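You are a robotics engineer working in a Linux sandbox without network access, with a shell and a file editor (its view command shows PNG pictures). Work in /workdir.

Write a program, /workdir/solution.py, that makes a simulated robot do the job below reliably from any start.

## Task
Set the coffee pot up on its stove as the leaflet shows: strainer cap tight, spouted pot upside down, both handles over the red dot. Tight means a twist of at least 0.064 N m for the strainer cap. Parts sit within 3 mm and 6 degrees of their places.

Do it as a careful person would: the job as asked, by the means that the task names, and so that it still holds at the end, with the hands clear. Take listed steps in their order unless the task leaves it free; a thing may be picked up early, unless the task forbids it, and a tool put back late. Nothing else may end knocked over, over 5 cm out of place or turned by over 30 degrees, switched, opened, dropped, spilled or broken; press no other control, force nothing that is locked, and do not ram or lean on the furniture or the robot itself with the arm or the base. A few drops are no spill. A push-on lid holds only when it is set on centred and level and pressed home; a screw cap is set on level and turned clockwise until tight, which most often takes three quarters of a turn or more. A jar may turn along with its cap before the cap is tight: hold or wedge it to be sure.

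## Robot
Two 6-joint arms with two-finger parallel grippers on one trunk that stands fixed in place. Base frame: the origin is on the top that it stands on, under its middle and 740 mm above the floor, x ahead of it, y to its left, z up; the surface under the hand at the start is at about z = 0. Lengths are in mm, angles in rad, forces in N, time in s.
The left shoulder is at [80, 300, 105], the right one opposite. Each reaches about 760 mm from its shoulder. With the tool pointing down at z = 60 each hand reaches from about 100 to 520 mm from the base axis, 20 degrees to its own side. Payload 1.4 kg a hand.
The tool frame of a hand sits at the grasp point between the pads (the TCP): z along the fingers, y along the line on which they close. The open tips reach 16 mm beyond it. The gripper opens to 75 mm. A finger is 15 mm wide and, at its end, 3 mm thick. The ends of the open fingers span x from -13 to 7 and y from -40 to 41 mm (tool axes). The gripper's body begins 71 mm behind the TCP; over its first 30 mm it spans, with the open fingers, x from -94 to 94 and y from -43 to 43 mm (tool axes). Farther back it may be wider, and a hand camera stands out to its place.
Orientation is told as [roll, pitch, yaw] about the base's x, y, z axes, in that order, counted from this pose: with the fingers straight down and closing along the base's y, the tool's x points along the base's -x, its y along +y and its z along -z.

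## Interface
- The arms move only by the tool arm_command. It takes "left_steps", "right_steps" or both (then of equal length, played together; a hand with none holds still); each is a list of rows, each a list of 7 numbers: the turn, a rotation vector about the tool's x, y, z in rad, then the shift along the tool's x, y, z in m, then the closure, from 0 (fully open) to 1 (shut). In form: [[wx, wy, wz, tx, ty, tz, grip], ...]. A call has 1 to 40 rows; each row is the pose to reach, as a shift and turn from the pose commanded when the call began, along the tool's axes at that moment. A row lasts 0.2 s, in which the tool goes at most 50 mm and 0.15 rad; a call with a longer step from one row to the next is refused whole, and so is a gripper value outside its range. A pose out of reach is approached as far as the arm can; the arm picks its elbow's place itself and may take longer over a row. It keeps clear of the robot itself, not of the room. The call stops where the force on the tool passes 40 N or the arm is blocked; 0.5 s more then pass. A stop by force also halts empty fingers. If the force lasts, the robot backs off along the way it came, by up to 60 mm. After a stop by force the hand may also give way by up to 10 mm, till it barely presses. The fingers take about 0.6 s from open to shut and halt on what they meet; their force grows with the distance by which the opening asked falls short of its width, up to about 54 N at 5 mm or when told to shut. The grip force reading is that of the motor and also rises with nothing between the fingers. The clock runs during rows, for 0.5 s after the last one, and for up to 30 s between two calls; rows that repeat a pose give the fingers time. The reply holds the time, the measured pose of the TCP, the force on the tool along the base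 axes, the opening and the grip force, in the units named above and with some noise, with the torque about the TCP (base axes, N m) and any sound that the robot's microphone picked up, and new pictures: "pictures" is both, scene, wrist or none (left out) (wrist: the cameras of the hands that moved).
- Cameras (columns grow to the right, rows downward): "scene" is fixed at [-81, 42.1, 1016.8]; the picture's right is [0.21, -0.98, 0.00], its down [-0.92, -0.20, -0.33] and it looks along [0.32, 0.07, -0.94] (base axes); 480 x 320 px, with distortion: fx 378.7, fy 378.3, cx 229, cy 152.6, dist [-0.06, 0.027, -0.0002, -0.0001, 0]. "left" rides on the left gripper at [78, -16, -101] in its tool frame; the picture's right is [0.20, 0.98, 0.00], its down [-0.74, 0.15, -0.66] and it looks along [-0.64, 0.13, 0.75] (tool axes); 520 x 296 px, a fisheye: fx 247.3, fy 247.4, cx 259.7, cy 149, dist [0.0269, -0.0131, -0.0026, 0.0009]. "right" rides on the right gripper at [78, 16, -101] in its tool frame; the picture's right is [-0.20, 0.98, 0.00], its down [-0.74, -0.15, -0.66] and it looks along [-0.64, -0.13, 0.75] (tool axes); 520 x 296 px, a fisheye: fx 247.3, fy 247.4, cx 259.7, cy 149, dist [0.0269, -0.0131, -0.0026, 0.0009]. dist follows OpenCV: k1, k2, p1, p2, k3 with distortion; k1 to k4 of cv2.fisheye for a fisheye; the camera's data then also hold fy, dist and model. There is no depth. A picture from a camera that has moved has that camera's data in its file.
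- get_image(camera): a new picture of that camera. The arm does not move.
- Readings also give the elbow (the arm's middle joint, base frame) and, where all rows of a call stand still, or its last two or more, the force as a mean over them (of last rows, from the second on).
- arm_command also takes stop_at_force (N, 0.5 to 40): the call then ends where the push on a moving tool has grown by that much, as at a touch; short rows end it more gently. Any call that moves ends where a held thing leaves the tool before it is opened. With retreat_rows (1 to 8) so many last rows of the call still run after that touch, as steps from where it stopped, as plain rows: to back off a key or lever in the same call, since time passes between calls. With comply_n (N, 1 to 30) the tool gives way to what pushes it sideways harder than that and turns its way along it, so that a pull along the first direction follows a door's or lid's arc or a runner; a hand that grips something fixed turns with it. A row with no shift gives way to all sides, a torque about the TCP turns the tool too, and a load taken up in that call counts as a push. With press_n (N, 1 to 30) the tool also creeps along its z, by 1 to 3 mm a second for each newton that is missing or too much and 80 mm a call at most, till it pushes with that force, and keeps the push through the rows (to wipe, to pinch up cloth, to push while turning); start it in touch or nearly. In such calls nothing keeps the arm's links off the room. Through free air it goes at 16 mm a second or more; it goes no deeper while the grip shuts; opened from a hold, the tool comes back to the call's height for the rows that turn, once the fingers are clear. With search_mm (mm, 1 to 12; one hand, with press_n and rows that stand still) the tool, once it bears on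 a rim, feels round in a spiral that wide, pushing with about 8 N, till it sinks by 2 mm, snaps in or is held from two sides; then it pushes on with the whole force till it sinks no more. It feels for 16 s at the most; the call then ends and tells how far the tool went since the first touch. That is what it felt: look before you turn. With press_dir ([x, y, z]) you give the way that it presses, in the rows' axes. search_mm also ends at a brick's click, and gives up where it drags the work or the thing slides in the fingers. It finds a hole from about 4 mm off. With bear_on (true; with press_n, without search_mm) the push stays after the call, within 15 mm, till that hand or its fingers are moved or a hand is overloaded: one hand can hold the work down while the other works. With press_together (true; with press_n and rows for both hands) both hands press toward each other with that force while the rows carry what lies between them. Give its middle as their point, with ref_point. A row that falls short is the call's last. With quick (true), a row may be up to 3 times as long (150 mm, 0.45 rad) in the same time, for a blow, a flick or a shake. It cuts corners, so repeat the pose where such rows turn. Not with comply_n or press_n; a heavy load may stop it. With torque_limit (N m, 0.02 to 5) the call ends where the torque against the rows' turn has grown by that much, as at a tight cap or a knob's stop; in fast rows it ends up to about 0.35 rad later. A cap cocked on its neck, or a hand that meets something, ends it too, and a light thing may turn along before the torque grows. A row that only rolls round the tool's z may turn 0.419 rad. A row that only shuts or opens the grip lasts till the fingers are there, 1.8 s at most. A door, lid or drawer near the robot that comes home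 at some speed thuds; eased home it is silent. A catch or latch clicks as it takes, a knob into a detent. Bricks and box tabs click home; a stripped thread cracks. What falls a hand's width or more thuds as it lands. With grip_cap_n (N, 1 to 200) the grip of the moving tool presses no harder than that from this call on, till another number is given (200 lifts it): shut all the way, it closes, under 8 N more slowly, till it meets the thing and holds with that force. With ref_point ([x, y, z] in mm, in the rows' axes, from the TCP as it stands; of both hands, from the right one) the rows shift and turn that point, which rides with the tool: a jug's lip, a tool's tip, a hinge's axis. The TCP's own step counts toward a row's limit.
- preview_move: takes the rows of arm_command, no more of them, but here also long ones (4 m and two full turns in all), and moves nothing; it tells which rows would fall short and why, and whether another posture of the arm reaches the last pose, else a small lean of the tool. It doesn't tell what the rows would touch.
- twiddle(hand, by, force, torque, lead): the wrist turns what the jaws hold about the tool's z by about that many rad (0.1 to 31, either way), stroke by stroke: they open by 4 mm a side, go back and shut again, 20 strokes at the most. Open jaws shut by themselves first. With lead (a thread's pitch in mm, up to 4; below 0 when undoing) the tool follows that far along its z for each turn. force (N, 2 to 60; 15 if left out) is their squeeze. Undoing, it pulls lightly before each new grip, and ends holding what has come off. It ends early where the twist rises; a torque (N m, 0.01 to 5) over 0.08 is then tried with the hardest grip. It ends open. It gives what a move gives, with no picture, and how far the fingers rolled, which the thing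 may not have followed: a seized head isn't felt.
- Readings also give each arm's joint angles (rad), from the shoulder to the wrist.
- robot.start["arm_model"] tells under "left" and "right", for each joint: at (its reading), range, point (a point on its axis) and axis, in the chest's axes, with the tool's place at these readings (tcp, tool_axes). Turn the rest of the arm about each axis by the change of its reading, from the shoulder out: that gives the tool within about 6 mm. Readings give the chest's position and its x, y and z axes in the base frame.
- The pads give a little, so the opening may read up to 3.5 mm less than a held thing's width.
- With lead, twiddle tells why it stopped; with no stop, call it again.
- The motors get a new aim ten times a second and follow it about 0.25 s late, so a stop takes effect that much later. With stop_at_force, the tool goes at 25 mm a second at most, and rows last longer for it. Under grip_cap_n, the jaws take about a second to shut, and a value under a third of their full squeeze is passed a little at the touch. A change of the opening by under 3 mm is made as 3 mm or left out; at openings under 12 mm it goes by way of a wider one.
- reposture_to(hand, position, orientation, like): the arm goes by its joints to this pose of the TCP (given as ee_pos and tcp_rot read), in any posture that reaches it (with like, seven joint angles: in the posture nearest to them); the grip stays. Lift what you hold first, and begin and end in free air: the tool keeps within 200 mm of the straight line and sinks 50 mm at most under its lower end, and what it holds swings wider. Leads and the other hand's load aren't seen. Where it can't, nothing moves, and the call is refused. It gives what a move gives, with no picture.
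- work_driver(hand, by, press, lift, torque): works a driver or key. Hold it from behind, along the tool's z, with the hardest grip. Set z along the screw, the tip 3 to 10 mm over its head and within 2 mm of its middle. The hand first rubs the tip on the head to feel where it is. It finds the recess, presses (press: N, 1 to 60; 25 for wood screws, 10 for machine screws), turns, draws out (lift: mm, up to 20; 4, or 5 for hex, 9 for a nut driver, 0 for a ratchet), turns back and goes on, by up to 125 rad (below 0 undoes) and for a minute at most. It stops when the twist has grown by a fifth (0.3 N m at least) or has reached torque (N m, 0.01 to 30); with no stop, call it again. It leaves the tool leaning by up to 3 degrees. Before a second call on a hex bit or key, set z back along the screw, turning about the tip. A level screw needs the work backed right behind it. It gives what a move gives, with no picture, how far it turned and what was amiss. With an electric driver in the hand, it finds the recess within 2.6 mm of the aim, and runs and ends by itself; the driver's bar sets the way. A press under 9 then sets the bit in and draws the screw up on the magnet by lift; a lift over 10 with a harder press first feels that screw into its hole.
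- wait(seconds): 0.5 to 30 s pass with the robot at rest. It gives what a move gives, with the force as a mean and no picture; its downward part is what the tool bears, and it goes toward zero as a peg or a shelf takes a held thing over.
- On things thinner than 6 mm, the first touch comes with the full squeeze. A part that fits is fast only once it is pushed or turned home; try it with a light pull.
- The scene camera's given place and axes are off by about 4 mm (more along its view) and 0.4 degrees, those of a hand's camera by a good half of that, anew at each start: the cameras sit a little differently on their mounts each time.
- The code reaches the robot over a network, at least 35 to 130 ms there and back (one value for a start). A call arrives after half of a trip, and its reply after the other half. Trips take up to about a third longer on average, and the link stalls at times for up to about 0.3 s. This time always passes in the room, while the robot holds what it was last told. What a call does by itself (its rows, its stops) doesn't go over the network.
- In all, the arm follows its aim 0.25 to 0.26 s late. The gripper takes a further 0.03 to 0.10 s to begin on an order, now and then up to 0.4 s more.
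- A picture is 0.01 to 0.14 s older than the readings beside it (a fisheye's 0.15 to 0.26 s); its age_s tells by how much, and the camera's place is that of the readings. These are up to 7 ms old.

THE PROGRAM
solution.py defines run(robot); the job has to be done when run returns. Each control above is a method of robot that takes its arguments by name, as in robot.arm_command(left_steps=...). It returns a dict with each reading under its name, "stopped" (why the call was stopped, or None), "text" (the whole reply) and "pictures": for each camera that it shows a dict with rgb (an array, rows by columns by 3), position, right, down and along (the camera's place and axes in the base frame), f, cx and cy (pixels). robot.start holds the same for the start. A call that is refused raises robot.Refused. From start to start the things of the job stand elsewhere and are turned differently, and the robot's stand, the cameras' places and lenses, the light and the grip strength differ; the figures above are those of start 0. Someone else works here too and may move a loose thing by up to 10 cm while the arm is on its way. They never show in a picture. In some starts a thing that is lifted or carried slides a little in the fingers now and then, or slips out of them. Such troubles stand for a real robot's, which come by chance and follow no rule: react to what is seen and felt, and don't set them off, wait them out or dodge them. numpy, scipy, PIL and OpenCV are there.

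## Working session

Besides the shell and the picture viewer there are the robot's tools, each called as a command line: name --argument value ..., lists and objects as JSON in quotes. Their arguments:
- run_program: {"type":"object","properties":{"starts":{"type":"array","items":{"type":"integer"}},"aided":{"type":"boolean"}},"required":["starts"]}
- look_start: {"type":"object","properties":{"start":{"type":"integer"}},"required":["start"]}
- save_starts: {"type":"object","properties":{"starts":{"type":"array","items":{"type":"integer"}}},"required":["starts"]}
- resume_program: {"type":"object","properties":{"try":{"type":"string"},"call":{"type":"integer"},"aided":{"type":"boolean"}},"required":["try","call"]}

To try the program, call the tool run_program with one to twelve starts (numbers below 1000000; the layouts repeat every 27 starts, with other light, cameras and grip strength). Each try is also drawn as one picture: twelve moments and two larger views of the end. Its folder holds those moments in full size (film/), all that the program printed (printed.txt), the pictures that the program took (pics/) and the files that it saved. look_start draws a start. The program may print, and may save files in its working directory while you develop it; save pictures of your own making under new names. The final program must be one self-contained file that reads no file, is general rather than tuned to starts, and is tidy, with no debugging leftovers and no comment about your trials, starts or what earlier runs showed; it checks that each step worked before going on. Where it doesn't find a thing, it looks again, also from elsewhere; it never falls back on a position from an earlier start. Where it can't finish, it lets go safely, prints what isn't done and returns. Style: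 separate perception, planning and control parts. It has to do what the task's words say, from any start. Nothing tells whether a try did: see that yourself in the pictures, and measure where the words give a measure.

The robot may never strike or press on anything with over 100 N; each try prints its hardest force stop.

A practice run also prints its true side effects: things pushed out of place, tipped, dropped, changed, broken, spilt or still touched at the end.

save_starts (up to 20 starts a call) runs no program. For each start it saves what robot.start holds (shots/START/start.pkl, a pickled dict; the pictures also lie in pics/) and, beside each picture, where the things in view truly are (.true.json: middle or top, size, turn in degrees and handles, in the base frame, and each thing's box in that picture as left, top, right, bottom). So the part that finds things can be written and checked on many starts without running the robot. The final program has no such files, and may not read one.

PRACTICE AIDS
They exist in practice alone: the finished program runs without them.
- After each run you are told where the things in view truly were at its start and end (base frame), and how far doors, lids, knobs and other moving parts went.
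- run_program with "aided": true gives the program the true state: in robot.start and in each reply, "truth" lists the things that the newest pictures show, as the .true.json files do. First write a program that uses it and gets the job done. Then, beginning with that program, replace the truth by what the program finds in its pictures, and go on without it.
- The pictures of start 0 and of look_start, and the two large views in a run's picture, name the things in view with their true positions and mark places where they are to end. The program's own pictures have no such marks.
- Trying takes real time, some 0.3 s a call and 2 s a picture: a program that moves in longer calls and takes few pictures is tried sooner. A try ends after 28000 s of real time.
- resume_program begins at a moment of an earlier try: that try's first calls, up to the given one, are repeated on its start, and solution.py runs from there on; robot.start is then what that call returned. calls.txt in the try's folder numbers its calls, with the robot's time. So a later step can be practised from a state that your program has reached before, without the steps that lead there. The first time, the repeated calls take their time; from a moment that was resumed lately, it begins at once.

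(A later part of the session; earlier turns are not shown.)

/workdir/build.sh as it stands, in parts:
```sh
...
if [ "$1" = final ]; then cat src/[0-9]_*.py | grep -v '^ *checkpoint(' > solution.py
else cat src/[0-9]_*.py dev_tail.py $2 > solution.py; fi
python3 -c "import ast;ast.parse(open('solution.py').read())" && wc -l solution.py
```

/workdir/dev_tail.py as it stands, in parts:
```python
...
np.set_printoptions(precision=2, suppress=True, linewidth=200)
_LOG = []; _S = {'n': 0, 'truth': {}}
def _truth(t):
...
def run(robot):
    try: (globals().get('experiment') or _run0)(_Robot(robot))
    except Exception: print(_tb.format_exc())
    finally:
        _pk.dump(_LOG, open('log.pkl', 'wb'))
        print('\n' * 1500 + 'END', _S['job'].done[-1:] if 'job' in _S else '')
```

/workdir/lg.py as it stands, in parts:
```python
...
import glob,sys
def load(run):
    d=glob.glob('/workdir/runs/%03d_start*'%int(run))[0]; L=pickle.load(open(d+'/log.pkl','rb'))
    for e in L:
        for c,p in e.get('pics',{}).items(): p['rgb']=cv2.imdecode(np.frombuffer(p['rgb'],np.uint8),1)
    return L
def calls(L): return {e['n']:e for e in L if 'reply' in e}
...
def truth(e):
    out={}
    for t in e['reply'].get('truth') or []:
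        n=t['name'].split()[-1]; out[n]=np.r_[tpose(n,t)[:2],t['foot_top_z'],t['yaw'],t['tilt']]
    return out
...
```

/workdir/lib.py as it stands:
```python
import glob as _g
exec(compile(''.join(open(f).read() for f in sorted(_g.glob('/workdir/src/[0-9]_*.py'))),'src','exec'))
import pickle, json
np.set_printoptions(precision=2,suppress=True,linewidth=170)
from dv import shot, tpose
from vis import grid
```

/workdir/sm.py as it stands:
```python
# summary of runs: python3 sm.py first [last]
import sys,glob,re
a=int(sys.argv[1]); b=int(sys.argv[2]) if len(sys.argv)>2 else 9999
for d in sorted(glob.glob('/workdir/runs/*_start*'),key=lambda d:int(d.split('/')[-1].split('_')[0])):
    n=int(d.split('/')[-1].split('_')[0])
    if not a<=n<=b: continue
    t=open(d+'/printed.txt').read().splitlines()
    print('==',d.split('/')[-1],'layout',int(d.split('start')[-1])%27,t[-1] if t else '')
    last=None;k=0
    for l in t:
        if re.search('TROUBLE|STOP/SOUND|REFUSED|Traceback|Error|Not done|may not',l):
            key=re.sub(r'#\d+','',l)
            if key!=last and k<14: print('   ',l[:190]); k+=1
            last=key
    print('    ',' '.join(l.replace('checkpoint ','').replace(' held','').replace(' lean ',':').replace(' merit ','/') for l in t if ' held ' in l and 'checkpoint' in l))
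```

run_program --starts '[1,0,2,3,4,5]' --aided true

```text
start 1: the program ran to its end; ended at 610 s after 242 calls; force stops 0; side effects: none; picture: runs/021_start1/film.png
truly, at the start (base frame, mm): spirit stove middle [143.0, 92.0, 34.0], turned 98.0 degrees; brass burner middle [341.0, -121.0, 12.0], turned -50.0 degrees; water boiler middle [291.0, 65.0, 30.0], turned 70.0 degrees; coffee basket middle [266.0, 242.0, 34.0], turned 114.0 degrees; spouted pot middle [171.0, -64.0, 30.0], turned 165.0 degrees; strainer cap middle [442.0, 293.0, 6.0], turned -19.0 degrees; leaflet middle [612.0, 154.0, 133.0], turned -87.0 degrees
truly, at the end (base frame, mm): spirit stove middle [143.0, 92.0, 34.0], turned 98.0 degrees; brass burner middle [146.0, 71.0, 28.0], turned 11.0 degrees; water boiler middle [142.0, 100.0, 86.0], turned 97.0 degrees; coffee basket middle [145.0, 70.0, 100.0], turned 42.0 degrees; spouted pot middle [143.0, 84.0, 149.0], turned 98.0 degrees; leaflet middle [612.0, 154.0, 133.0], turned -87.0 degrees
  MISS [ 0.4  1.  22.4] y-0.0 t0.2 true [-0.1  2.  22. ] y0 t0
#233 look_at_work l pot,basket | pot 0.96/51/0 bas 0.85/13/1   MISS [ 0.5  0.2 19.2] y0.1 t0.2 true [-0.2  1.  18. ] y0 t1
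#234 look_at_work l pot,basket | pot 0.92/50/0 bas 0.92/12/0   MISS [ 0.8  0.2 13.4] y-0.1 t0.1 true [ 0.8  0.9 12. ] y0 t0
#235 look_at_work l pot,basket | pot 0.96/50/0 bas 0.85/13/0   MISS [ 0.5 -0.4  5.5] y0.1 t0.1 true [-0.4  0.   5. ] y0 t0
#236 look_at_work l pot,basket | pot 0.98/50/0 NOT SEEN {'basket'}  MISS [ 0.4 -0.1  0.4] y-0.1 t0.3 true [-0.4  0.   0. ] y0 t0
#239 leave_on_stove l pot | pot 0.97/65/1   MISS [0.3 0.2 0.4] y0.9 t0.7 true [-0.4  0.   0. ] y0 t0
#239 checkpoint the pot's handle over the dot
#240 straighten l pot | pot 0.97/88/3 sto 0.87/30/1 boi 1.00/24/0   MISS [0.2 0.1 0. ] y0.7 t0.4 true [-0.4  0.   0. ] y0 t0
#241 straighten l pot | pot 0.83/88/6 sto 0.82/34/5 boi 0.67/24/1   MISS [ 0.2 -0.1  0. ] y0.8 t0.5 true [-0.4  0.   0. ] y0 t0




























































































































































































































































































































































































































































































































































































































































































































































































































































































































































































































































































































































































































































































































































































































































































































































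END ["the pot's handle over the dot"]

start 0: the program ran to its end; ended at 912 s after 359 calls; force stops 0; side effects: none; picture: runs/021_start0/film.png
truly, at the start (base frame, mm): spirit stove middle [192.0, 37.0, 34.0], turned -153.0 degrees; brass burner middle [121.0, -139.0, 12.0], turned -110.0 degrees; water boiler middle [306.0, 482.0, 30.0], turned 114.0 degrees; coffee basket middle [293.0, 298.0, 34.0], turned 109.0 degrees; spouted pot middle [334.0, -28.0, 30.0], turned 87.0 degrees; strainer cap middle [400.0, 223.0, 6.0], turned 168.0 degrees; leaflet middle [624.0, 47.0, 133.0], turned -81.0 degrees
truly, at the end (base frame, mm): spirit stove middle [191.0, 37.0, 34.0], turned -153.0 degrees; brass burner middle [210.0, 47.0, 28.0], turned 116.0 degrees; water boiler middle [183.0, 34.0, 86.0], turned -153.0 degrees; coffee basket middle [210.0, 48.0, 100.0], turned 18.0 degrees; spouted pot middle [198.0, 42.0, 149.0], turned -152.0 degrees; strainer cap middle [210.0, 48.0, 130.0], turned 96.0 degrees
6/43/0 bas 1.00/13/1   MISS [ 0.7  0.1 20.5] y0.1 t0.2 true [ 0.3  0.1 19. ] y1 t1
#350 look_at_work r pot,basket | pot 0.91/43/0 bas 0.92/13/0 sto 0.86/14/0   MISS [-0.2  0.5 13.9] y-0.0 t0.0 true [ 0.3  0.1 13. ] y1 t0
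#351 look_at_work r pot,basket | pot 0.86/43/0 bas 1.00/13/1 sto 0.93/15/1   MISS [-0.3  0.4  7.4] y-0.1 t0.1 true [0.3 0.1 7. ] y1 t0
#352 look_at_work r pot,basket | pot 0.81/43/0 bas 0.43/14/0 bas 0.50/14/0 sto 0.87/15/1 NOT SEEN {'basket'}  MISS [-0.5  0.   0. ] y0.0 t0.2 true [-1.1 -0.4  0. ] y1 t0
#355 leave_on_stove r pot | pot 1.00/64/0   MISS [-0.4  0.1  0.6] y0.0 t0.0 true [-1.1 -0.4  0. ] y1 t0
#355 checkpoint the pot's handle over the dot
#357 straighten r pot | pot 0.49/88/2 pot 0.61/88/0 sto 0.96/23/0 boi 1.00/24/0 NOT SEEN {'pot'}  MISS [-0.1 -0.   0.1] y0.2 t0.1 true [-1.1 -0.4  0. ] y1 t0
#358 straighten r pot | pot 0.76/88/1 sto 1.00/18/0 boi 0.67/12/4   MISS [-0.2  0.2  0.1] y0.0 t0.1 true [-1.1 -0.4  0. ] y1 t0




























































































































































































































































































































































































































































































































































































































































































































































































































































































































































































































































































































































































































































































































































































































































































































































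END ["the pot's handle over the dot"]

start 2: the program ran to its end; ended at 396 s after 149 calls; force stops 0; side effects: none; picture: runs/021_start2/film.png
truly, at the start (base frame, mm): spirit stove middle [200.0, -3.0, 34.0], turned -29.0 degrees; brass burner middle [382.0, 7.0, 12.0], turned 130.0 degrees; water boiler middle [265.0, 200.0, 30.0], turned 175.0 degrees; coffee basket middle [434.0, 244.0, 34.0], turned -159.0 degrees; spouted pot middle [361.0, -299.0, 30.0], turned -157.0 degrees; strainer cap middle [309.0, 412.0, 6.0], turned -91.0 degrees; leaflet middle [606.0, 40.0, 133.0], turned -89.0 degrees
truly, at the end (base frame, mm): spirit stove middle [200.0, -3.0, 34.0], turned -29.0 degrees; brass burner middle [182.0, 8.0, 28.0], turned 11.0 degrees; water boiler middle [206.0, -7.0, 86.0], turned -31.0 degrees; coffee basket middle [180.0, 8.0, 100.0], turned 136.0 degrees; spouted pot middle [361.0, -299.0, 30.0], turned -157.0 degrees; strainer cap middle [180.0, 8.0, 132.0], turned 85.0 degrees
s seat',) tighten_cap<attempt<run<run<run<<module>
Setback: the cap is tight but not down on its seat
#147 TROUBLE ('the cap is tight but not down on its seat',) tighten_cap<attempt<run<run<run<<module>
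Setback: the cap is tight but not down on its seat
#147 TROUBLE ('the cap is tight but not down on its seat',) tighten_cap<attempt<run<run<run<<module>
Setback: the cap is tight but not down on its seat
#147 TROUBLE ('the cap is tight but not down on its seat',) tighten_cap<attempt<run<run<run<<module>
Setback: the cap is tight but not down on its seat
#147 TROUBLE ('the cap is tight but not down on its seat',) tighten_cap<attempt<run<run<run<<module>
Setback: the cap is tight but not down on its seat
#147 TROUBLE ('the cap is tight but not down on its seat',) tighten_cap<attempt<run<run<run<<module>
Setback: the cap is tight but not down on its seat
Not done: the cap tight; the boiler's handle over the dot; the pot on top; the pot's handle over the dot




























































































































































































































































































































































































































































































































































































































































































































































































































































































































































































































































































































































































































































































































































































































































































































































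END ['the basket in the boiler']

start 3: the program ran to its end; ended at 897 s after 349 calls; force stops 0; side effects: none; picture: runs/021_start3/film.png
truly, at the start (base frame, mm): spirit stove middle [357.0, 209.0, 34.0], turned -119.0 degrees; brass burner middle [321.0, -8.0, 12.0], turned -66.0 degrees; water boiler middle [120.0, 145.0, 30.0], turned -69.0 degrees; coffee basket middle [196.0, 342.0, 34.0], turned -144.0 degrees; spouted pot middle [262.0, -189.0, 30.0], turned -119.0 degrees; strainer cap middle [346.0, 411.0, 6.0], turned 28.0 degrees; leaflet middle [569.0, 206.0, 133.0], turned -88.0 degrees
truly, at the end (base frame, mm): spirit stove middle [357.0, 209.0, 34.0], turned -119.0 degrees; brass burner middle [368.0, 227.0, 28.0], turned -5.0 degrees; water boiler middle [355.0, 202.0, 86.0], turned -118.0 degrees; coffee basket middle [369.0, 229.0, 100.0], turned 151.0 degrees; spouted pot middle [362.0, 217.0, 149.0], turned -120.0 degrees; leaflet middle [569.0, 206.0, 133.0], turned -88.0 degrees
-0.6  0.6  0.2] y-1.5 t0.1 true [-0.6 -0.1  0. ] y-1 t0
#343 straighten l pot | pot 0.42/88/1 pot 0.56/88/1 sto 0.94/33/0 boi 1.00/24/0 NOT SEEN {'pot'}  MISS [-0.6  0.6  0.2] y-1.5 t0.1 true [-0.6 -0.1  0. ] y-1 t0
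#343 TROUBLE ('the pot is not where it was',) __init__<straighten<attempt<run<run<run
Setback: the pot is not where it was
#346 confirm l pot | pot 0.50/88/1 sto 0.98/56/0 boi 1.00/24/0 bas 0.18/17/1   MISS [-0.6  0.6  0.2] y-1.5 t0.2 true [-0.6 -0.1  0. ] y-1 t0
#347 straighten l pot | pot 0.28/88/2 pot 0.39/88/1 boi 1.00/20/0 bas 0.21/14/2 NOT SEEN {'pot'}  MISS [-0.6  0.6  0.2] y-1.5 t0.2 true [-0.6 -0.1  0. ] y-1 t0
#348 straighten l pot | pot 0.44/88/2 pot 0.55/88/2 sto 0.90/30/0 boi 1.00/24/0 bas 0.17/12/0 NOT SEEN {'pot'}  MISS [-0.6  0.6  0.2] y-1.5 t0.2 true [-0.6 -0.1  0. ] y-1 t0
#348 TROUBLE ('the pot is not where it was',) __init__<straighten<attempt<run<run<run
Setback: the pot is not where it was
Not done: the pot's handle over the dot




























































































































































































































































































































































































































































































































































































































































































































































































































































































































































































































































































































































































































































































































































































































































































































































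END ['the pot on top']

start 4: the program ran to its end; ended at 150 s after 55 calls; force stops 0; side effects: none; picture: runs/021_start4/film.png
truly, at the start (base frame, mm): spirit stove middle [101.0, -118.0, 34.0], turned 176.0 degrees; brass burner middle [319.0, -102.0, 12.0], turned -10.0 degrees; water boiler middle [272.0, 188.0, 30.0], turned -138.0 degrees; coffee basket middle [501.0, 218.0, 34.0], turned 147.0 degrees; spouted pot middle [340.0, -229.0, 30.0], turned 65.0 degrees; strainer cap middle [305.0, 307.0, 6.0], turned -69.0 degrees; leaflet middle [531.0, -104.0, 133.0], turned -89.0 degrees
truly, at the end (base frame, mm): spirit stove middle [101.0, -118.0, 34.0], turned 176.0 degrees; brass burner middle [122.0, -120.0, 28.0], turned -15.0 degrees; water boiler middle [234.0, 178.0, 30.0], turned -137.0 degrees; coffee basket middle [501.0, 218.0, 34.0], turned 147.0 degrees; spouted pot middle [254.0, -247.0, 30.0], turned 69.0 degrees; strainer cap middle [305.0, 307.0, 6.0], turned -69.0 degrees; leaflet middle [531.0, -104.0, 133.0], turned -89.0 degrees
  
#55 TROUBLE ('the right arm finds no clear way',) route<travel<reach_for<bring<place<attempt
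Setback: the right arm finds no clear way
#55 TROUBLE ('the right arm finds no clear way',) route<travel<reach_for<bring<place<attempt
Setback: the right arm finds no clear way
#55 TROUBLE ('the right arm finds no clear way',) route<travel<reach_for<bring<place<attempt
Setback: the right arm finds no clear way
#55 TROUBLE ('the right arm finds no clear way',) route<travel<reach_for<bring<place<attempt
Setback: the right arm finds no clear way
#55 TROUBLE ('the right arm finds no clear way',) route<travel<reach_for<bring<place<attempt
Setback: the right arm finds no clear way
#55 TROUBLE ('the right arm finds no clear way',) route<travel<reach_for<bring<place<attempt
Setback: the right arm finds no clear way
Not done: the boiler on the posts; the basket in the boiler; the cap tight; the boiler's handle over the dot; the pot on top; the pot's handle over the dot




























































































































































































































































































































































































































































































































































































































































































































































































































































































































































































































































































































































































































































































































































































































































































































































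END ['the burner in its ring']

start 5: the program ran to its end; ended at 608 s after 236 calls; force stops 0; side effects: none; picture: runs/021_start5/film.png
truly, at the start (base frame, mm): spirit stove middle [194.0, 89.0, 34.0], turned -9.0 degrees; brass burner middle [384.0, 0.0, 12.0], turned 99.0 degrees; water boiler middle [281.0, 234.0, 30.0], turned -68.0 degrees; coffee basket middle [339.0, 73.0, 34.0], turned -171.0 degrees; spouted pot middle [372.0, -147.0, 30.0], turned 119.0 degrees; strainer cap middle [231.0, 357.0, 6.0], turned -48.0 degrees; leaflet middle [574.0, 61.0, 133.0], turned -98.0 degrees
truly, at the end (base frame, mm): spirit stove middle [194.0, 89.0, 34.0], turned -9.0 degrees; brass burner middle [172.0, 92.0, 28.0], turned 69.0 degrees; water boiler middle [199.0, 88.0, 57.0], turned -9.0 degrees; coffee basket middle [339.0, 73.0, 34.0], turned -171.0 degrees; spouted pot middle [372.0, -147.0, 30.0], turned 119.0 degrees; strainer cap middle [231.0, 357.0, 6.0], turned -48.0 degrees; leaflet middle [574.0, 61.0, 133.0], turned -98.0 degrees
rches r  | sto 0.82/114/1 bur 0.31/32/0 bas 0.90/48/0 pot 0.91/76/1  
#215 searches r  | pot 0.96/73/1  
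#216 searches r  | pot 0.86/22/0  
#217 searches r  |   
#217 TROUBLE ('could not find the boiler',) complete<attempt<run<run<run<<module>
Setback: could not find the boiler
#226 searches l  | sto 0.63/76/1 bur 0.00/23/0 bas 0.67/91/1  
#227 searches l  | sto 0.86/51/0 bas 0.90/91/2  
#228 searches l  | cap 0.81/64/0  
#229 searches l  |   
#231 searches r  | sto 0.76/124/0 bur 0.28/32/0 bas 0.87/47/1 pot 0.90/63/2  
#232 searches r  | sto 0.82/114/0 bur 0.38/32/0 bas 0.94/50/0 pot 0.91/75/1  
#233 searches r  | pot 0.93/75/1  
#234 searches r  | pot 0.83/24/0  
#235 searches r  |   
#235 TROUBLE ('could not find the boiler',) complete<attempt<run<run<run<<module>
Setback: could not find the boiler
Not done: the boiler on the posts; the basket in the boiler; the cap tight; the boiler's handle over the dot; the pot on top; the pot's handle over the dot




























































































































































































































































































































































































































































































































































































































































































































































































































































































































































































































































































































































































































































































































































































































































































































































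END ['the burner in its ring']
```

```bash
cd /workdir; python3 sm.py 21
```

```text
== 021_start5 layout 5 END ['the burner in its ring']
    #86 TROUBLE ('the burner does not sit in its place',) place<attempt<run<run<run<<module>
    #128 TROUBLE ('the boiler is not where it was',) __init__<expect<leave_on_stove<put_on<bring<place
    #151 TROUBLE ('could not find the boiler',) complete<attempt<run<run<run<<module>
    Not done: the boiler on the posts; the basket in the boiler; the cap tight; the boiler's handle over the dot; the pot on top; the pot's handle over the dot
     #25 burner right:0.38/33 #94 burner right:0.38/28 #117 boiler left:0.12/33
== 021_start1 layout 1 END ["the pot's handle over the dot"]
    #26 STOP/SOUND stopped in row 8 (left hand): the held thing left the tool; the commanded pose is now the measured one [] lift<bring<place
    #26 TROUBLE ('the left arm was stopped: stopped in row 8 (left hand): the held thing left the tool; the commanded pose is now the measured one',) play<follow<_follow<go<lift<bring
    #35 TROUBLE ('the burner has been moved',) check<reach_for<bring<place<attempt<run
     #44 burner right:0.38/33 #66 boiler left:0.12/33 #85 basket left:0.38/30 #110 cap left:0.38/29 #229 pot left:0.38/30
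== 021_start2 layout 2 END ['the basket in the boiler']
    #40 TROUBLE ('the burner is not where it was',) __init__<expect<leave_on_stove<put_on<bring<place
    #146 TROUBLE ('the cap is tight but not down on its seat',) tighten_cap<attempt<run<run<run<<module>
    Not done: the cap tight; the boiler's handle over the dot; the pot on top; the pot's handle over the dot
     #27 burner left:0.38/33 #50 boiler left:0.12/34 #67 basket left:0.25/32 #87 cap left:0.12/32
== 021_start3 layout 3 END ['the pot on top']
    #50 TROUBLE ('the right arm finds no clear way',) route<travel<put_on<bring<place<attempt
    #51 TROUBLE ('the right arm finds no clear way',) route<travel<put_down<free_hands<attempt<run
    #100 TROUBLE ('the cap cannot be made out in the fingers',) put_on<bring<place<tighten_cap<attempt<run
    #164 TROUBLE ('the cap is not where it was',) __init__<expect<leave_on_stove<put_on<bring<place
    #311 TROUBLE ('the pot is not where it was',) __init__<expect<leave_on_stove<put_on<bring<place
    #318 TROUBLE ('the pot is not where it was',) __init__<straighten<attempt<run<run<run
    Not done: the pot's handle over the dot
     #28 burner left:0.38/33 #50 boiler right:0.85/25 #65 boiler left:0.12/31 #80 basket left:0.25/26 #99 cap left:0.25/31 #113 cap left:0.25/31 #127 cap left:0.25/31 #142 cap left:0.25/31 #157 cap left:0.25/31 #289 pot right:0.00/28 #302 pot left:0.52/27
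== 021_start0 layout 0 END ["the pot's handle over the dot"]
    #99 TROUBLE ('the burner does not go onto its seat',) put_on<bring<place<attempt<run<run
    #278 TROUBLE ('the pot cannot be made out in the fingers',) put_on<bring<place<attempt<run<run
    #296 TROUBLE ('the basket is not where it was',) put_on<bring<place<attempt<run<run
     #31 burner left:0.38/33 #113 burner left:0.38/33 #131 boiler left:0.12/34 #148 basket left:0.38/31 #166 cap left:0.12/31 #277 pot left:0.52/26 #295 pot right:0.38/29 #310 pot right:0.38/30 #327 pot right:0.38/30 #344 pot right:0.38/30
== 021_start4 layout 4 END ['the burner in its ring']
    #46 TROUBLE ('the left arm finds no clear way',) route<travel<put_on<bring<place<attempt
    #55 TROUBLE ('the right arm finds no clear way',) route<travel<reach_for<bring<place<attempt
    Not done: the boiler on the posts; the basket in the boiler; the cap tight; the boiler's handle over the dot; the pot on top; the pot's handle over the dot
     #28 burner right:0.38/33 #46 boiler left:0.25/31
```

```bash
cd /workdir && python3 - <<'E'
def sub(p,a,b,n=1):
    s=open(p).read(); assert s.count(a)>=1,(p,a); open(p,'w').write(s.replace(a,b))
sub('dev_tail.py',"""print('\\n' * 1500 + 'END', _S['job'].done[-1:] if 'job' in _S else '')""","""print('END', _S['job'].done[-1:] if 'job' in _S else ''); open('log.txt', 'w').write(_OUT.getvalue())
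        _print('END', _S['job'].done[-1:] if 'job' in _S else '', _OUT.getvalue().count('TROUBLE'), 'troubles', 'CRASH' * ('Traceback' in _OUT.getvalue()))""")
sub('dev_tail.py',"_LOG = []; _S","import io as _io\n_OUT = _io.StringIO(); _print = print\ndef print(*a, **k): _print(*a, **k, file=_OUT)\n_LOG = []; _S")
sub('lg.py',"""def load(run):
    d=glob.glob('/workdir/runs/%03d_start*'%int(run))[0]; L""","""def folder(run):
    a=str(run).split('_'); return glob.glob('/workdir/runs/%03d_start%s'%(int(a[0]),a[1] if len(a)>1 else '*'))[0]
def load(run):
    d=folder(run); L""")
sub('sm.py',"t=open(d+'/printed.txt').read().splitlines()","t=open(d+('/log.txt' if os.path.exists(d+'/log.txt') else '/printed.txt')).read().splitlines()")
sub('sm.py',"import sys,glob,re","import sys,glob,re,os")
E
cat > pl.sh <<'E'
#!/bin/bash
# pl.sh RUN_START from to : print log lines
r=${1%%_*}; s=${1##*_}; d=$(printf "/workdir/runs/%03d_start%s" $r $s); f=$d/log.txt; [ -f $f ] || f=$d/printed.txt
awk -v a=$2 -v b=$3 '{ if ($1 ~ /^#/) n=substr($1,2)+0; if (n>=a && n<=b && NF) print }' $f | sed 's/look_at_work/law/; s/  */ /g' | cut -c1-${4:-170}
E
chmod +x pl.sh; cat ba.py; cat zoom.py
```

```text
"""batch adjustment of arm model + edge geometry against truth. python3 ba.py run ..."""
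from lg import *
import scipy.sparse as sp, scipy.sparse.linalg as spl, copy, os
def collect(run):
    L=load(run); C=calls(L); obs=[]
    for n,k in looks(L).items():
        if n not in C or 'pics' not in C[n]: continue
        T=truth(C[n]); w,e,h,p=rebuild(L,n); cam=(h,'camera'); things={}
        r=C[n]['reply']
        for name in w.things():
            if name not in T or T[name][5]>8: continue
            est=w.pose_of(name)
            if norm(est[:2,3]-T[name][:2])>25 or abs(est[2,3]-T[name][2])>5: continue
            if w.parent[name] in HANDS and w.parent[name]!=h: continue
            g=w.relative(name,cam)[0]
            if norm(carry(g,[0,0,THINGS[name].height]))>290: continue
            f=e.fit(name,p,g,w.doubt(name,cam)+np.diag(spread_of(.7,.7,.004,.005)**2))
            if f is None or f.support<.65 or f.surprise>20: continue
            o=e.outline_of(name,p,f.pose)
            if len(o.rows)<8: continue
            px,nr,sl=o.trace(p,f.pose); m,ok=nearest_edges(*o.steps(p,px,nr,3))
            ok&=np.abs(m)<2.5
            if ok.sum()<8: continue
            eye=inverse(f.pose)[:3,3]; facing=(unit(eye-o.points)*unit(o.rows[:,3:6])).sum(1)
            things[name]=dict(rows=o.rows[ok],px=(px+m[:,None]*nr)[ok],nr=nr[ok],facing=facing[ok],parent=w.parent[name],est=est,local=w.value[name],fit=f.pose,T=T[name])
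        pic=copy.copy(p); pic.balanced=pic.channels=pic.usable=None
        obs.append(dict(run=run,n=n,hand=h,q=w.joints[h],pic=pic,things=things,arm={kk:v for kk,v in w.value.items() if kk[0] in HANDS},T=T,where=C[n]['where'],F=r.get(h+'_wrist_force')))
    return obs
KINDS=['base','camera','offset','gain','sag']
class BA:
    def __init__(s,obs,geom_prior=(.5,1.5,1.5,.0)):
        s.obs=obs; s.idx={}; s.val={}; s.prior={}; s.N=0; s.w=World()
        for o in obs:
            h=o['hand']
            for k in KINDS: s.add((o['run'],h,k),o['arm'][h,k].copy(),ARM_ERRORS[k],s.w.value[h,k].copy())
            s.add((o['run'],o['n'],'play'),np.zeros(6),ARM_ERRORS['play'],np.zeros(6))
        seg={}
        for o in obs:
            for name,t in o['things'].items():
                T=t['T']; held=t['parent'] in HANDS
                yaw=radians(T[4]) if THINGS[name].has_yaw else yaw_of(t['est'])
                H=(T[3]-T[2]); t['true']=np.array([T[0],T[1],(T[2]+T[3])/2,yaw]); 
                if held:
                    # new segment when in contact
                    contact='stove' in o['T'] and norm(T[:2]-o['T']['stove'][:2])<12 and T[2]<PARTS[name].seat+PARTS[name].entry+1 or T[2]<3
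                    key=(o['run'],name,'held',o['n'] if contact else seg.setdefault((o['run'],name),o['n']))
                    if contact: seg.pop((o['run'],name),None)
                    s.add(key,t['local'].copy(),np.array([9,9,9,.1,.1,.1 if THINGS[name].has_yaw else .001]),t['local'].copy())
                else:
                    key=(o['run'],name,tuple(T[[0,1,2,5]].round(0)),T[4] if THINGS[name].has_yaw else 0)
                    P=upright(T[0],T[1],T[2] if T[2]<1 or T[5]<1 else (T[2]+T[3]-THINGS[name].height)/2,yaw)
                    on=T[2]<1
                    s.add(key,P,np.array([.35,.35,.03 if on else .25,*[.0005 if on else .003+.012*T[5]]*2,.005 if THINGS[name].has_yaw else .0001]),P.copy())
                t['key']=key
                # re-express the model points for round things: keep azimuth
                if not held and not THINGS[name].has_yaw:
                    R=rot_z(wrap(yaw_of(t['est'])-yaw_of(s.val[key])))
                    t['rows']=t['rows'].copy()
                    for c in (0,3,6): t['rows'][:,c:c+3]=t['rows'][:,c:c+3]@R.T
        for name,th in THINGS.items():
            for g,e in enumerate(th.edges): s.add((name,g),np.zeros(4),np.array(geom_prior)*(1,1,e.side in('all','close'),1)+1e-4,np.zeros(4))
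    def add(s,key,v,sd,mean):
        if key not in s.idx: s.idx[key]=np.arange(s.N,s.N+len(sd)); s.N+=len(sd); s.val[key]=v; s.prior[key]=(mean,np.array(sd,float)+1e-6)
    def setup(s,o):
        w=s.w; h=o['hand']; w.joints[h]=o['q']; M={}
        for k in KINDS: w.value[h,k]=s.val[o['run'],h,k]; M[h,k]=(o['run'],h,k)
        w.value[h,'play']=s.val[o['run'],o['n'],'play']; M[h,'play']=(o['run'],o['n'],'play')
        return M
    def step(s,tol,use_truth=True):
        H=np.zeros((s.N,s.N)); b=np.zeros(s.N); w=s.w; s.res=[]; s.tres=[]
        for key,(mean,sd) in s.prior.items():
            v=s.val[key]; d=to_twist(inverse(mean)@v) if v.ndim==2 else v-mean; i=s.idx[key]; H[i,i]+=1/sd**2; b[i]-=d/sd**2
        for o in s.obs:
            M=s.setup(o); h=o['hand']
            for name,t in o['things'].items():
                held=t['parent'] in HANDS; w.parent[name]=h if held else None; w.value[name]=s.val[t['key']]; MM={**M,name:t['key']}
                cols=np.concatenate([s.idx[k] for k in MM.values()]); sel=np.concatenate([np.arange(len(w.covariance))[w.slot[k]] for k in MM])
                g,S=w.relative(name,(h,'camera')); S=S[:,sel]
                rows=t['rows']; grp=rows[:,9].astype(int); G=np.array([s.val[name,k] for k in grp]).reshape(-1,4); out=unit(rows[:,3:6])
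                P=rows[:,:3]+out*(G[:,0]+G[:,2]*t['facing'])[:,None]+np.outer(G[:,1],[0,0,1])
                pc=carry(g,P); px=o['pic'].pixels(pc); sl=np.stack([o['pic'].pixels(pc+.1*a)-px for a in g[:3,:3].T],-1)*10
                sh=np.einsum('ni,nij->nj',t['nr'],sl); r=((t['px']-px)*t['nr']).sum(1)-G[:,3]
                ug=np.unique(grp); E=(grp[:,None]==ug).astype(float); so=(sh*out).sum(1)
                Jg=(E[:,:,None]*np.c_[so,sh[:,2],so*t['facing'],np.ones(len(r))][:,None]).reshape(len(r),-1)
                J=np.hstack([np.hstack([sh,np.cross(P,sh)])@S,Jg]); c=np.concatenate([cols]+[s.idx[name,k] for k in ug])
                W=1/(1+(r/tol)**2)/.5**2; B=np.hstack([.1*E,.07*t['nr']])
                A=np.c_[J,r]; AW=A.T*W; Nn=AW@A; X=AW@B; Nn-=X@np.linalg.solve((B.T*W)@B+np.eye(B.shape[1]),X.T)
                H[np.ix_(c,c)]+=Nn[:-1,:-1]; b[c]+=Nn[:-1,-1]; s.res.append((o,name,grp,r,t['facing']))
                if held:
                    mid=pose((0,0,THINGS[name].height/2)); P=w.pose_of(name)@mid; Sx=(P[:3,:3]@(adjoint(inverse(mid))@w.slopes_of(name))[:3])[:,sel]
                    d=t['true'][:3]-P[:3,3]; s.tres.append((o['run'],o['n'],name,d))
                    if use_truth: H[np.ix_(cols,cols)]+=Sx.T@Sx/.4**2; b[cols]+=Sx.T@d/.4**2
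        d=np.sqrt(np.diag(H)); s.H=H; x=spl.spsolve(sp.csc_matrix(H/d/d[:,None]),b/d)/d
        for key,i in s.idx.items(): v=s.val[key]; s.val[key]=v@from_twist(x[i]) if v.ndim==2 else v+x[i]
        r=np.concatenate([x[3] for x in s.res]); return np.median(np.abs(r))
    def report(s):
        for name,th in THINGS.items():
            for g,e in enumerate(th.edges):
                r=np.concatenate([[]]+[x[3][x[2]==g] for x in s.res if x[1]==name])
                if len(r):
                    rad=hypot(*(e.points[0]-e.points.mean(0))[:2]); v=s.val[name,g]
                    print('%-7s %2d %-5s n%5d mad %.2f  r %.2f z %.2f drift %.2f px %.2f'%(name,g,e.side,len(r),np.median(abs(r)),rad+v[0],e.points[0,2]+v[1],e.drift+v[2],v[3]),v)
        pl=np.array([v for k,v in s.val.items() if k[-1]=='play']); print('play sd mrad',pl.std(0)*1000)
        for k,v in s.val.items():
            if k[-1] in KINDS: print(k,(to_twist(inverse(s.prior[k][0])@v)*[1,1,1,1e3,1e3,1e3] if v.ndim==2 else v*1000).round(1))
        for name in PARTS:
            d=np.array([t[3] for t in s.tres if t[2]==name])
            if len(d): print('held',name,len(d),d.mean(0),d.std(0))
def get(runs,fresh=False):
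    out=[]
    for r in runs:
        f='v/obs%d.pkl'%r
        if fresh or not os.path.exists(f): pickle.dump(collect(r),open(f,'wb'))
        out+=pickle.load(open(f,'rb'))
    return out
if __name__=='__main__':
    B=BA(get([int(a) for a in sys.argv[1:] if a!='f'],'f' in sys.argv))
    for tol in (30,10,3,1,.5,.4,.4): print(B.step(tol).round(3),end=' ')
    print(); B.report()
from lg import *
# zoom.py run:n:cx:cy ...   (crop 130x110 at 5x)
out=[];Ls={}
for a in sys.argv[1:]:
    r,n,cx,cy=map(int,a.split(':')); L=Ls.setdefault(r,None) or load(r); Ls[r]=L
    im=list(calls(L)[n]['pics'].values())[0]['rgb'][...,::-1]
    x0,y0=max(cx-80,0),max(cy-100,0); c=cv2.resize(im[y0:y0+220,x0:x0+160],None,fx=3,fy=3,interpolation=cv2.INTER_CUBIC).copy()
    cv2.putText(c,a,(10,20),0,.6,(255,0,255),2); out.append(c)
cv2.imwrite('v/a.png',grid(out,4))
```

```bash
cd /workdir && sed -i "s/f='v\/obs%d.pkl'%r/f='v\/obs%s.pkl'%r/; s/get(\[int(a) for a/get([a for a/" ba.py && sed -i "s/r,n,cx,cy=map(int,a.split(':'));/r,n,cx,cy=a.split(':'); n,cx,cy=int(n),int(cx),int(cy);/" zoom.py && ./pl.sh 21_5 24 40; ./pl.sh 21_5 80 130; (OMP_NUM_THREADS=1 python3 ba.py 18 21_0 21_1 21_2 21_3 f > v/ba.txt 2>&1 &)
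```

```text
#24 grip r burner | bur 0.84/32/3 sto 0.75/122/2 bas 0.59/22/0 
#25 lift r burner | bur 0.97/32/0 sto 0.93/126/1 bas 0.74/46/1 
#25 checkpoint burner held right lean 0.38 merit 33
#26 law r burner,stove | bur 1.00/32/15 sto 0.95/107/1 boi 1.00/33/1 bas 0.74/91/1 cap 0.84/64/1 MISS [-0.9 -1.5 64.6] y-0.0 t0.8 true [-0.5 -1.5 64. ] y0 t1
#27 law r burner,stove | bur 1.00/32/1 sto 0.95/105/1 boi 1.00/31/0 bas 0.78/91/0 cap 0.81/64/0 MISS [ 0.5 -1.3 59.4] y-0.0 t0.2 true [ 0.4 -1.3 59. ] y0 t1
#28 law r burner,stove | bur 1.00/32/0 sto 0.97/100/3 boi 1.00/29/0 bas 0.80/90/1 cap 0.84/64/0 MISS [ 0.5 -1. 53.1] y-0.0 t0.3 true [ 0.4 -1.3 53. ] y0 t1
#29 law r burner,stove | bur 1.00/32/0 sto 0.97/100/1 boi 1.00/28/0 bas 0.78/90/0 cap 0.88/64/0 MISS [-0.2 -0.7 53.1] y-0.0 t0.2 true [ 0.3 -0.3 53. ] y0 t1
#30 law r burner,stove | bur 1.00/32/0 sto 0.94/101/0 boi 1.00/29/0 bas 0.72/90/1 cap 0.80/64/0 MISS [ 0.5 0.2 53.2] y-0.0 t0.1 true [ 0.3 -0.3 53. ] y0 t1
#31 law r burner,stove | bur 1.00/32/0 sto 0.97/99/2 boi 1.00/27/0 bas 0.76/90/1 cap 0.91/64/0 MISS [-0.1 -1.4 45.8] y-0.0 t0.3 true [-0.5 -1.5 46. ] y0 t1
#32 law r burner,stove | bur 0.97/32/0 sto 0.99/96/1 boi 1.00/26/0 bas 0.74/90/2 cap 0.84/64/0 MISS [ 0.2 -0.5 34.5] y-0.0 t0.3 true [ 0.3 -0.3 35. ] y0 t2
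#33 law r burner,stove | bur 1.00/32/0 sto 0.96/98/1 boi 1.00/25/0 bas 0.78/90/1 cap 0.78/64/0 MISS [-0.1 -0.8 22.7] y-0.0 t0.3 true [ 0.4 -1.3 23. ] y0 t2
#34 law r burner,stove | bur 1.00/32/0 sto 0.98/101/1 boi 1.00/13/0 bas 0.76/90/1 cap 0.81/64/0 MISS [-0.6 -0.2 10.6] y-0.0 t0.5 true [-0.9 0.5 11. ] y0 t2
#35 law r burner,stove | bur 0.97/32/0 sto 0.90/102/1 bas 0.68/90/4 cap 0.86/64/0 MISS [-0.2 -0.8 2.4] y-0.0 t0.6 true [-0.7 -0.5 2. ] y0 t2
#38 leave_on_stove r burner | bur 1.00/32/5 sto 0.92/90/9 boi 0.96/56/1 bas 0.81/90/1 cap 0.83/64/0 MISS [-0.6 -2.8 1.5] y-0.0 t0.3 true [ 0.3 -0.3 0. ] y0 t0
#39 check r burner | bur 1.00/32/4 sto 0.98/96/2 boi 0.96/67/1 bas 0.78/90/1 MISS [-0.6 -3.2 1.8] y-0.0 t0.3 true [ 0.3 -0.3 0. ] y0 t0
#40 check r burner | bur 1.00/32/4 sto 0.98/86/6 boi 0.98/64/0 bas 0.77/92/0 cap 0.75/64/0 MISS [-0.5 -2.7 1. ] y-0.0 t0.2 true [ 0.3 -0.3 0. ] y0 t0
#80 law r burner,stove | bur 0.97/32/0 sto 0.93/88/10 boi 1.00/12/0 bas 0.78/92/0 cap 0.86/64/0 MISS [-0. -3. 1.4] y-0.0 t0.6 true [0.1 0.7 0. ] y0 t1
#81 law r burner,stove | bur 1.00/32/0 sto 0.99/88/4 boi 1.00/10/0 bas 0.83/92/1 cap 0.78/64/0 MISS [-0.7 -3.1 1.5] y-0.0 t0.6 true [0.1 0.7 0. ] y0 t1
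#82 law r burner,stove | bur 1.00/32/0 sto 0.99/87/1 boi 1.00/10/0 bas 0.79/92/0 cap 0.78/64/0 MISS [-0.6 -3.2 1.5] y-0.0 t0.6 true [0.1 0.7 0. ] y0 t1
#83 law r burner,stove | bur 0.97/32/0 sto 0.98/88/2 boi 1.00/10/0 bas 0.81/91/1 cap 0.78/64/0 MISS [-0.5 -3. 1.2] y-0.0 t0.6 true [0.1 0.7 0. ] y0 t0
#86 leave_on_stove r burner | bur 1.00/32/2 sto 0.99/84/2 boi 0.98/64/1 bas 0.78/91/0 cap 0.84/64/0 MISS [-0.4 -3.3 2.3] y-0.0 t0.4 true [0.1 0.7 0. ] y0 t0
#86 TROUBLE ('the burner does not sit in its place',) place<attempt<run<run<run<<module>
Setback: the burner does not sit in its place
#87 check r burner | bur 1.00/32/0 sto 0.94/96/1 boi 1.00/69/0 bas 0.83/90/0 MISS [-0.4 -3.4 2.5] y-0.0 t0.3 true [0.1 0.7 0. ] y0 t0
#88 check r burner | bur 1.00/32/1 sto 0.99/87/7 boi 1.00/64/2 bas 0.86/91/0 cap 0.83/64/0 MISS [-0.3 -3.1 1.9] y-0.0 t0.3 true [0.1 0.7 0. ] y0 t0
#89 check r burner | bur 1.00/32/2 sto 0.98/82/5 boi 1.00/18/0 bas 0.80/92/0 cap 0.83/64/0 MISS [-0.3 -2.5 1.2] y-0.0 t0.2 true [0.1 0.7 0. ] y0 t0
#90 home_in r burner | bur 1.00/32/2 sto 0.96/83/3 boi 1.00/22/0 bas 0.83/92/0 cap 0.88/64/0 MISS [-0.2 -2.3 1. ] y-0.0 t0.1 true [0.1 0.7 0. ] y0 t0
#91 home_in r burner | bur 0.94/32/6 sto 0.95/84/2 boi 1.00/33/0 bas 0.86/92/0 cap 0.73/64/0 MISS [-0.2 -2.3 0.9] y-0.0 t0.1 true [0.1 0.7 0. ] y0 t0
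#93 grip r burner | bur 0.97/32/0 sto 0.99/89/1 boi 0.87/15/0 bas 0.78/92/0 cap 0.83/64/0 MISS [-0.4 -2.4 0.9] y-0.0 t0.0 true [-0.9 0.5 0. ] y0 t0
#94 lift r burner | bur 1.00/32/3 sto 0.95/102/0 boi 1.00/33/1 bas 0.75/92/1 cap 0.92/64/0 MISS [-0.2 -3.5 58.5] y-0.0 t0.3 true [-0.5 -1.5 58. ] y0 t1
#94 checkpoint burner held right lean 0.38 merit 28
#95 law r burner,stove | bur 1.00/32/2 sto 0.95/105/0 boi 1.00/34/0 bas 0.85/91/1 cap 0.92/64/1 MISS [-0.1 -0.6 62.9] y-0.0 t0.3 true [-0.9 0.5 62. ] y0 t1
#96 law r burner,stove | bur 0.97/32/1 sto 0.94/106/1 boi 0.94/32/0 bas 0.81/91/0 cap 0.95/64/0 MISS [ 0. -1.1 58.5] y-0.0 t0.3 true [-0.7 -0.5 58. ] y0 t1
#97 law r burner,stove | bur 1.00/32/0 sto 0.96/100/3 boi 0.97/30/1 bas 0.80/92/0 cap 0.94/64/0 MISS [ 0.3 -1.7 53.4] y-0.0 t0.4 true [-0.5 -1.5 53. ] y0 t1
#98 law r burner,stove | bur 0.97/32/0 sto 0.96/103/2 boi 1.00/31/0 bas 0.79/91/0 cap 1.00/64/0 MISS [ 1. -0.3 54. ] y-0.0 t0.1 true [ 0.3 -0.3 54. ] y0 t1
#99 law r burner,stove | bur 1.00/32/0 sto 0.96/100/0 boi 1.00/29/0 bas 0.85/92/1 cap 0.84/64/0 MISS [ 0.1 -2.1 54. ] y-0.0 t0.4 true [-0.5 -1.5 54. ] y0 t2
#100 law r burner,stove | bur 1.00/32/0 sto 0.98/101/0 boi 1.00/29/0 bas 0.86/92/0 cap 0.94/64/0 MISS [ 0.2 -1.7 53.3] y-0.0 t0.4 true [-0.5 -1.5 53. ] y0 t1
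#101 law r burner,stove | bur 1.00/32/0 sto 0.95/105/7 boi 1.00/33/0 bas 0.85/91/1 cap 0.94/64/0 MISS [-0.2 1.8 56.3] y-0.0 t0.3 true [-0.9 0.5 56. ] y0 t1
#102 law r burner,stove | bur 1.00/32/0 sto 1.00/103/3 boi 1.00/29/0 bas 0.79/91/1 cap 0.88/64/0 MISS [ 0. -0.3 53.7] y-0.0 t0.1 true [-0.7 -0.5 54. ] y0 t1
#103 law r burner,stove | bur 0.97/32/0 sto 1.00/99/3 boi 1.00/28/0 bas 0.81/91/0 cap 0.88/64/0 MISS [-0.5 0.3 46.8] y-0.0 t0.1 true [-1.8 0.4 47. ] y0 t1
#104 law r burner,stove | bur 0.97/32/0 sto 0.99/98/1 boi 1.00/26/0 bas 0.83/92/0 cap 0.88/64/0 MISS [-0.2 -2. 32.7] y-0.0 t0.6 true [-1.5 -1.6 33. ] y0 t2
#105 law r burner,stove | bur 0.97/32/0 sto 0.97/99/6 boi 0.96/25/0 bas 0.79/91/1 cap 0.86/64/0 MISS [-0.5 -0.7 23.1] y-0.0 t0.3 true [-1.7 -0.6 23. ] y0 t1
#106 law r burner,stove | bur 0.97/32/0 sto 0.99/102/0 boi 1.00/23/0 bas 0.80/91/1 cap 0.89/64/0 MISS [-0.5 -0.6 9.4] y-0.0 t0.3 true [-0.7 -0.5 9. ] y0 t2
#107 law r burner,stove | bur 0.97/32/1 sto 0.94/102/0 bas 0.73/91/1 cap 0.83/64/0 MISS [ 0.2 -0.6 -0.2] y-0.0 t0.2 true [-0.7 -0.5 0. ] y0 t1
#110 leave_on_stove r burner | bur 1.00/32/2 sto 0.97/98/1 boi 1.00/63/0 bas 0.85/91/0 cap 0.77/64/0 MISS [ 0.1 -1.4 0.3] y-0.0 t0.2 true [-0.7 -0.5 0. ] y0 t0
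#110 checkpoint the boiler on the posts
#112 check l boiler | boi 0.97/88/2 sto 0.83/59/2 bur 1.00/32/8 bas 0.82/91/3 
#113 check l boiler | boi 0.95/88/3 sto 0.91/54/0 bur 0.95/21/2 bas 0.97/29/2 
#114 check l boiler | boi 0.94/80/1 sto 0.87/45/1 
#116 grip l boiler | boi 0.92/59/0 sto 0.90/50/0 bur 1.00/32/1 
#117 lift l boiler | boi 0.81/59/0 sto 0.90/51/1 bur 1.00/32/1 
#117 checkpoint boiler held left lean 0.12 merit 33
#118 law l boiler,stove | boi 0.63/59/1 sto 0.96/48/1 bas 0.85/39/1 cap 0.97/64/3 pot 1.00/62/2 MISS [-0.2 0.1 26.9] y0.5 t0.4 true [-0.4 0.3 27. ] y0 t0
#119 law l boiler,stove | boi 0.69/59/0 sto 0.91/47/0 bas 0.67/52/0 cap 0.95/64/1 pot 1.00/56/0 MISS [-0.8 -0.4 18.6] y0.0 t0.4 true [-1.3 -0.9 19. ] y0 t0
#120 law l boiler,stove | boi 0.80/59/0 sto 0.89/46/1 bas 0.75/61/2 cap 0.98/64/0 pot 1.00/52/2 MISS [-0.7 -0.5 12.8] y0.0 t0.3 true [-1.3 -0.9 13. ] y0 t0
#121 law l boiler,stove | boi 0.80/59/0 sto 0.87/46/1 bas 0.79/61/1 cap 1.00/64/1 pot 0.98/55/1 MISS [-1.2 0.9 12.9] y0.1 t0.2 true [-1.4 0.1 13. ] y0 t0
#122 law l boiler,stove | boi 0.69/59/0 sto 0.92/48/0 bas 0.65/55/0 cap 1.00/64/0 pot 0.98/57/0 MISS [ 0.7 -0.6 15.6] y0.1 t0.1 true [-0.3 -0.7 15. ] y0 t1
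#123 law l boiler,stove | boi 0.75/59/0 sto 0.88/48/1 bas 0.72/58/0 cap 1.00/64/2 pot 1.00/54/0 MISS [ 0.2 -0.4 13.6] y0.1 t0.1 true [-0.3 -0.7 13. ] y0 t0
#124 law l boiler,stove | boi 0.85/59/0 sto 0.89/47/0 bas 0.84/69/1 cap 0.94/64/0 pot 1.00/51/0 MISS [0.1 0.3 6.2] y0.0 t0.4 true [-0.4 0.3 6. ] y0 t0
#125 law l boiler,stove | boi 0.90/59/0 sto 0.82/45/1 bas 0.87/71/0 cap 1.00/64/1 pot 1.00/48/0 MISS [ 0.3 -0.2 0.5] y0.1 t0.3 true [-0.4 0.3 0. ] y0 t1
#128 leave_on_stove l boiler | boi 0.05/88/18 boi 0.12/88/7 sto 0.94/48/1 bas 0.64/78/0 cap 0.98/64/1 NOT SEEN {'boiler'} MISS [ 0.3 -0.2 0.5] y0.1 t0.3 true [ -3.4 -0.2 
#128 TROUBLE ('the boiler is not where it was',) __init__<expect<leave_on_stove<put_on<bring<place
Setback: the boiler is not where it was
```

```bash
cd /workdir && python3 lg.py 21_5 35,38,118,125,128,110 1.2 t | cut -c1-330; python3 - <<'E'
from lg import *
L=load('21_5'); C=calls(L)
for n in (125,126,127,128): print(n,truth(C[n]).get('boiler'),C[n]['reply']['left_gripper_width'],C[n]['reply']['left_wrist_force'],C[n]['reply']['left_ee_pos'])
E
```

```text
35 {'stove': [173.0, 92.0, 0.0, 67.0, -9.0, 0.0], 'burner': [172.0, 92.0, 18.0, 44.0, 70.0, 2.0], 'boiler': [270.0, 262.0, 0.0, 60.0, -68.0, 0.0], 'basket': [339.0, 73.0, 0.0, 68.0, -171.0, 0.0], 'pot': [379.0, -160.0, 0.0, 60.0, 119.0, 0.0], 'cap': [231.0, 357.0, 0.0, 13.0, -48.0, 0.0]}
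38 {'stove': [173.0, 92.0, 0.0, 67.0, -9.0, 0.0], 'burner': [173.0, 92.0, 16.0, 40.0, 70.0, 0.0], 'boiler': [270.0, 262.0, 0.0, 60.0, -68.0, 0.0], 'basket': [339.0, 73.0, 0.0, 68.0, -171.0, 0.0], 'pot': [379.0, -160.0, 0.0, 60.0, 119.0, 0.0], 'cap': [231.0, 357.0, 0.0, 13.0, -48.0, 0.0]}
118 {'stove': [173.0, 92.0, 0.0, 67.0, -9.0, 0.0], 'burner': [172.0, 92.0, 16.0, 40.0, 69.0, 0.0], 'boiler': [172.0, 93.0, 83.0, 144.0, -9.0, 0.0], 'basket': [339.0, 73.0, 0.0, 68.0, -171.0, 0.0], 'pot': [379.0, -160.0, 0.0, 60.0, 119.0, 0.0], 'cap': [231.0, 357.0, 0.0, 13.0, -48.0, 0.0]}
125 {'stove': [173.0, 92.0, 0.0, 67.0, -9.0, 0.0], 'burner': [172.0, 92.0, 16.0, 40.0, 69.0, 0.0], 'boiler': [172.0, 93.0, 56.0, 117.0, -9.0, 1.0], 'basket': [339.0, 73.0, 0.0, 68.0, -171.0, 0.0], 'pot': [379.0, -160.0, 0.0, 60.0, 119.0, 0.0], 'cap': [231.0, 357.0, 0.0, 13.0, -48.0, 0.0]}
128 {'stove': [173.0, 92.0, 0.0, 67.0, -9.0, 0.0], 'burner': [172.0, 92.0, 16.0, 40.0, 69.0, 0.0], 'boiler': [169.0, 93.0, -8.0, 121.0, -9.0, 52.0], 'basket': [339.0, 73.0, 0.0, 68.0, -171.0, 0.0], 'pot': [379.0, -160.0, 0.0, 60.0, 119.0, 0.0], 'cap': [231.0, 357.0, 0.0, 13.0, -48.0, 0.0]}
110 {'stove': [173.0, 92.0, 0.0, 67.0, -9.0, 0.0], 'burner': [172.0, 92.0, 16.0, 40.0, 69.0, 0.0], 'boiler': [270.0, 262.0, 0.0, 60.0, -68.0, 0.0], 'basket': [339.0, 73.0, 0.0, 68.0, -171.0, 0.0], 'pot': [379.0, -160.0, 0.0, 60.0, 119.0, 0.0], 'cap': [231.0, 357.0, 0.0, 13.0, -48.0, 0.0]}
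125 [172.369  92.693  56.    117.     -9.      1.   ] 55.0 [-0.2, -1.3, 1.3] [177.0, 98.6, 103.8]
126 [169.369  92.693  -8.    121.     -9.     52.   ] 62.0 [0.0, 0.7, -0.6] [177.2, 98.7, 103.9]
127 [169.369  92.693  -8.    121.     -9.     52.   ] 74.9 [-0.9, 0.0, -1.2] [177.3, 98.6, 103.9]
128 [169.369  92.693  -8.    121.     -9.     52.   ] 74.9 [-0.5, 1.6, -1.1] [178.3, 98.9, 141.8]
```

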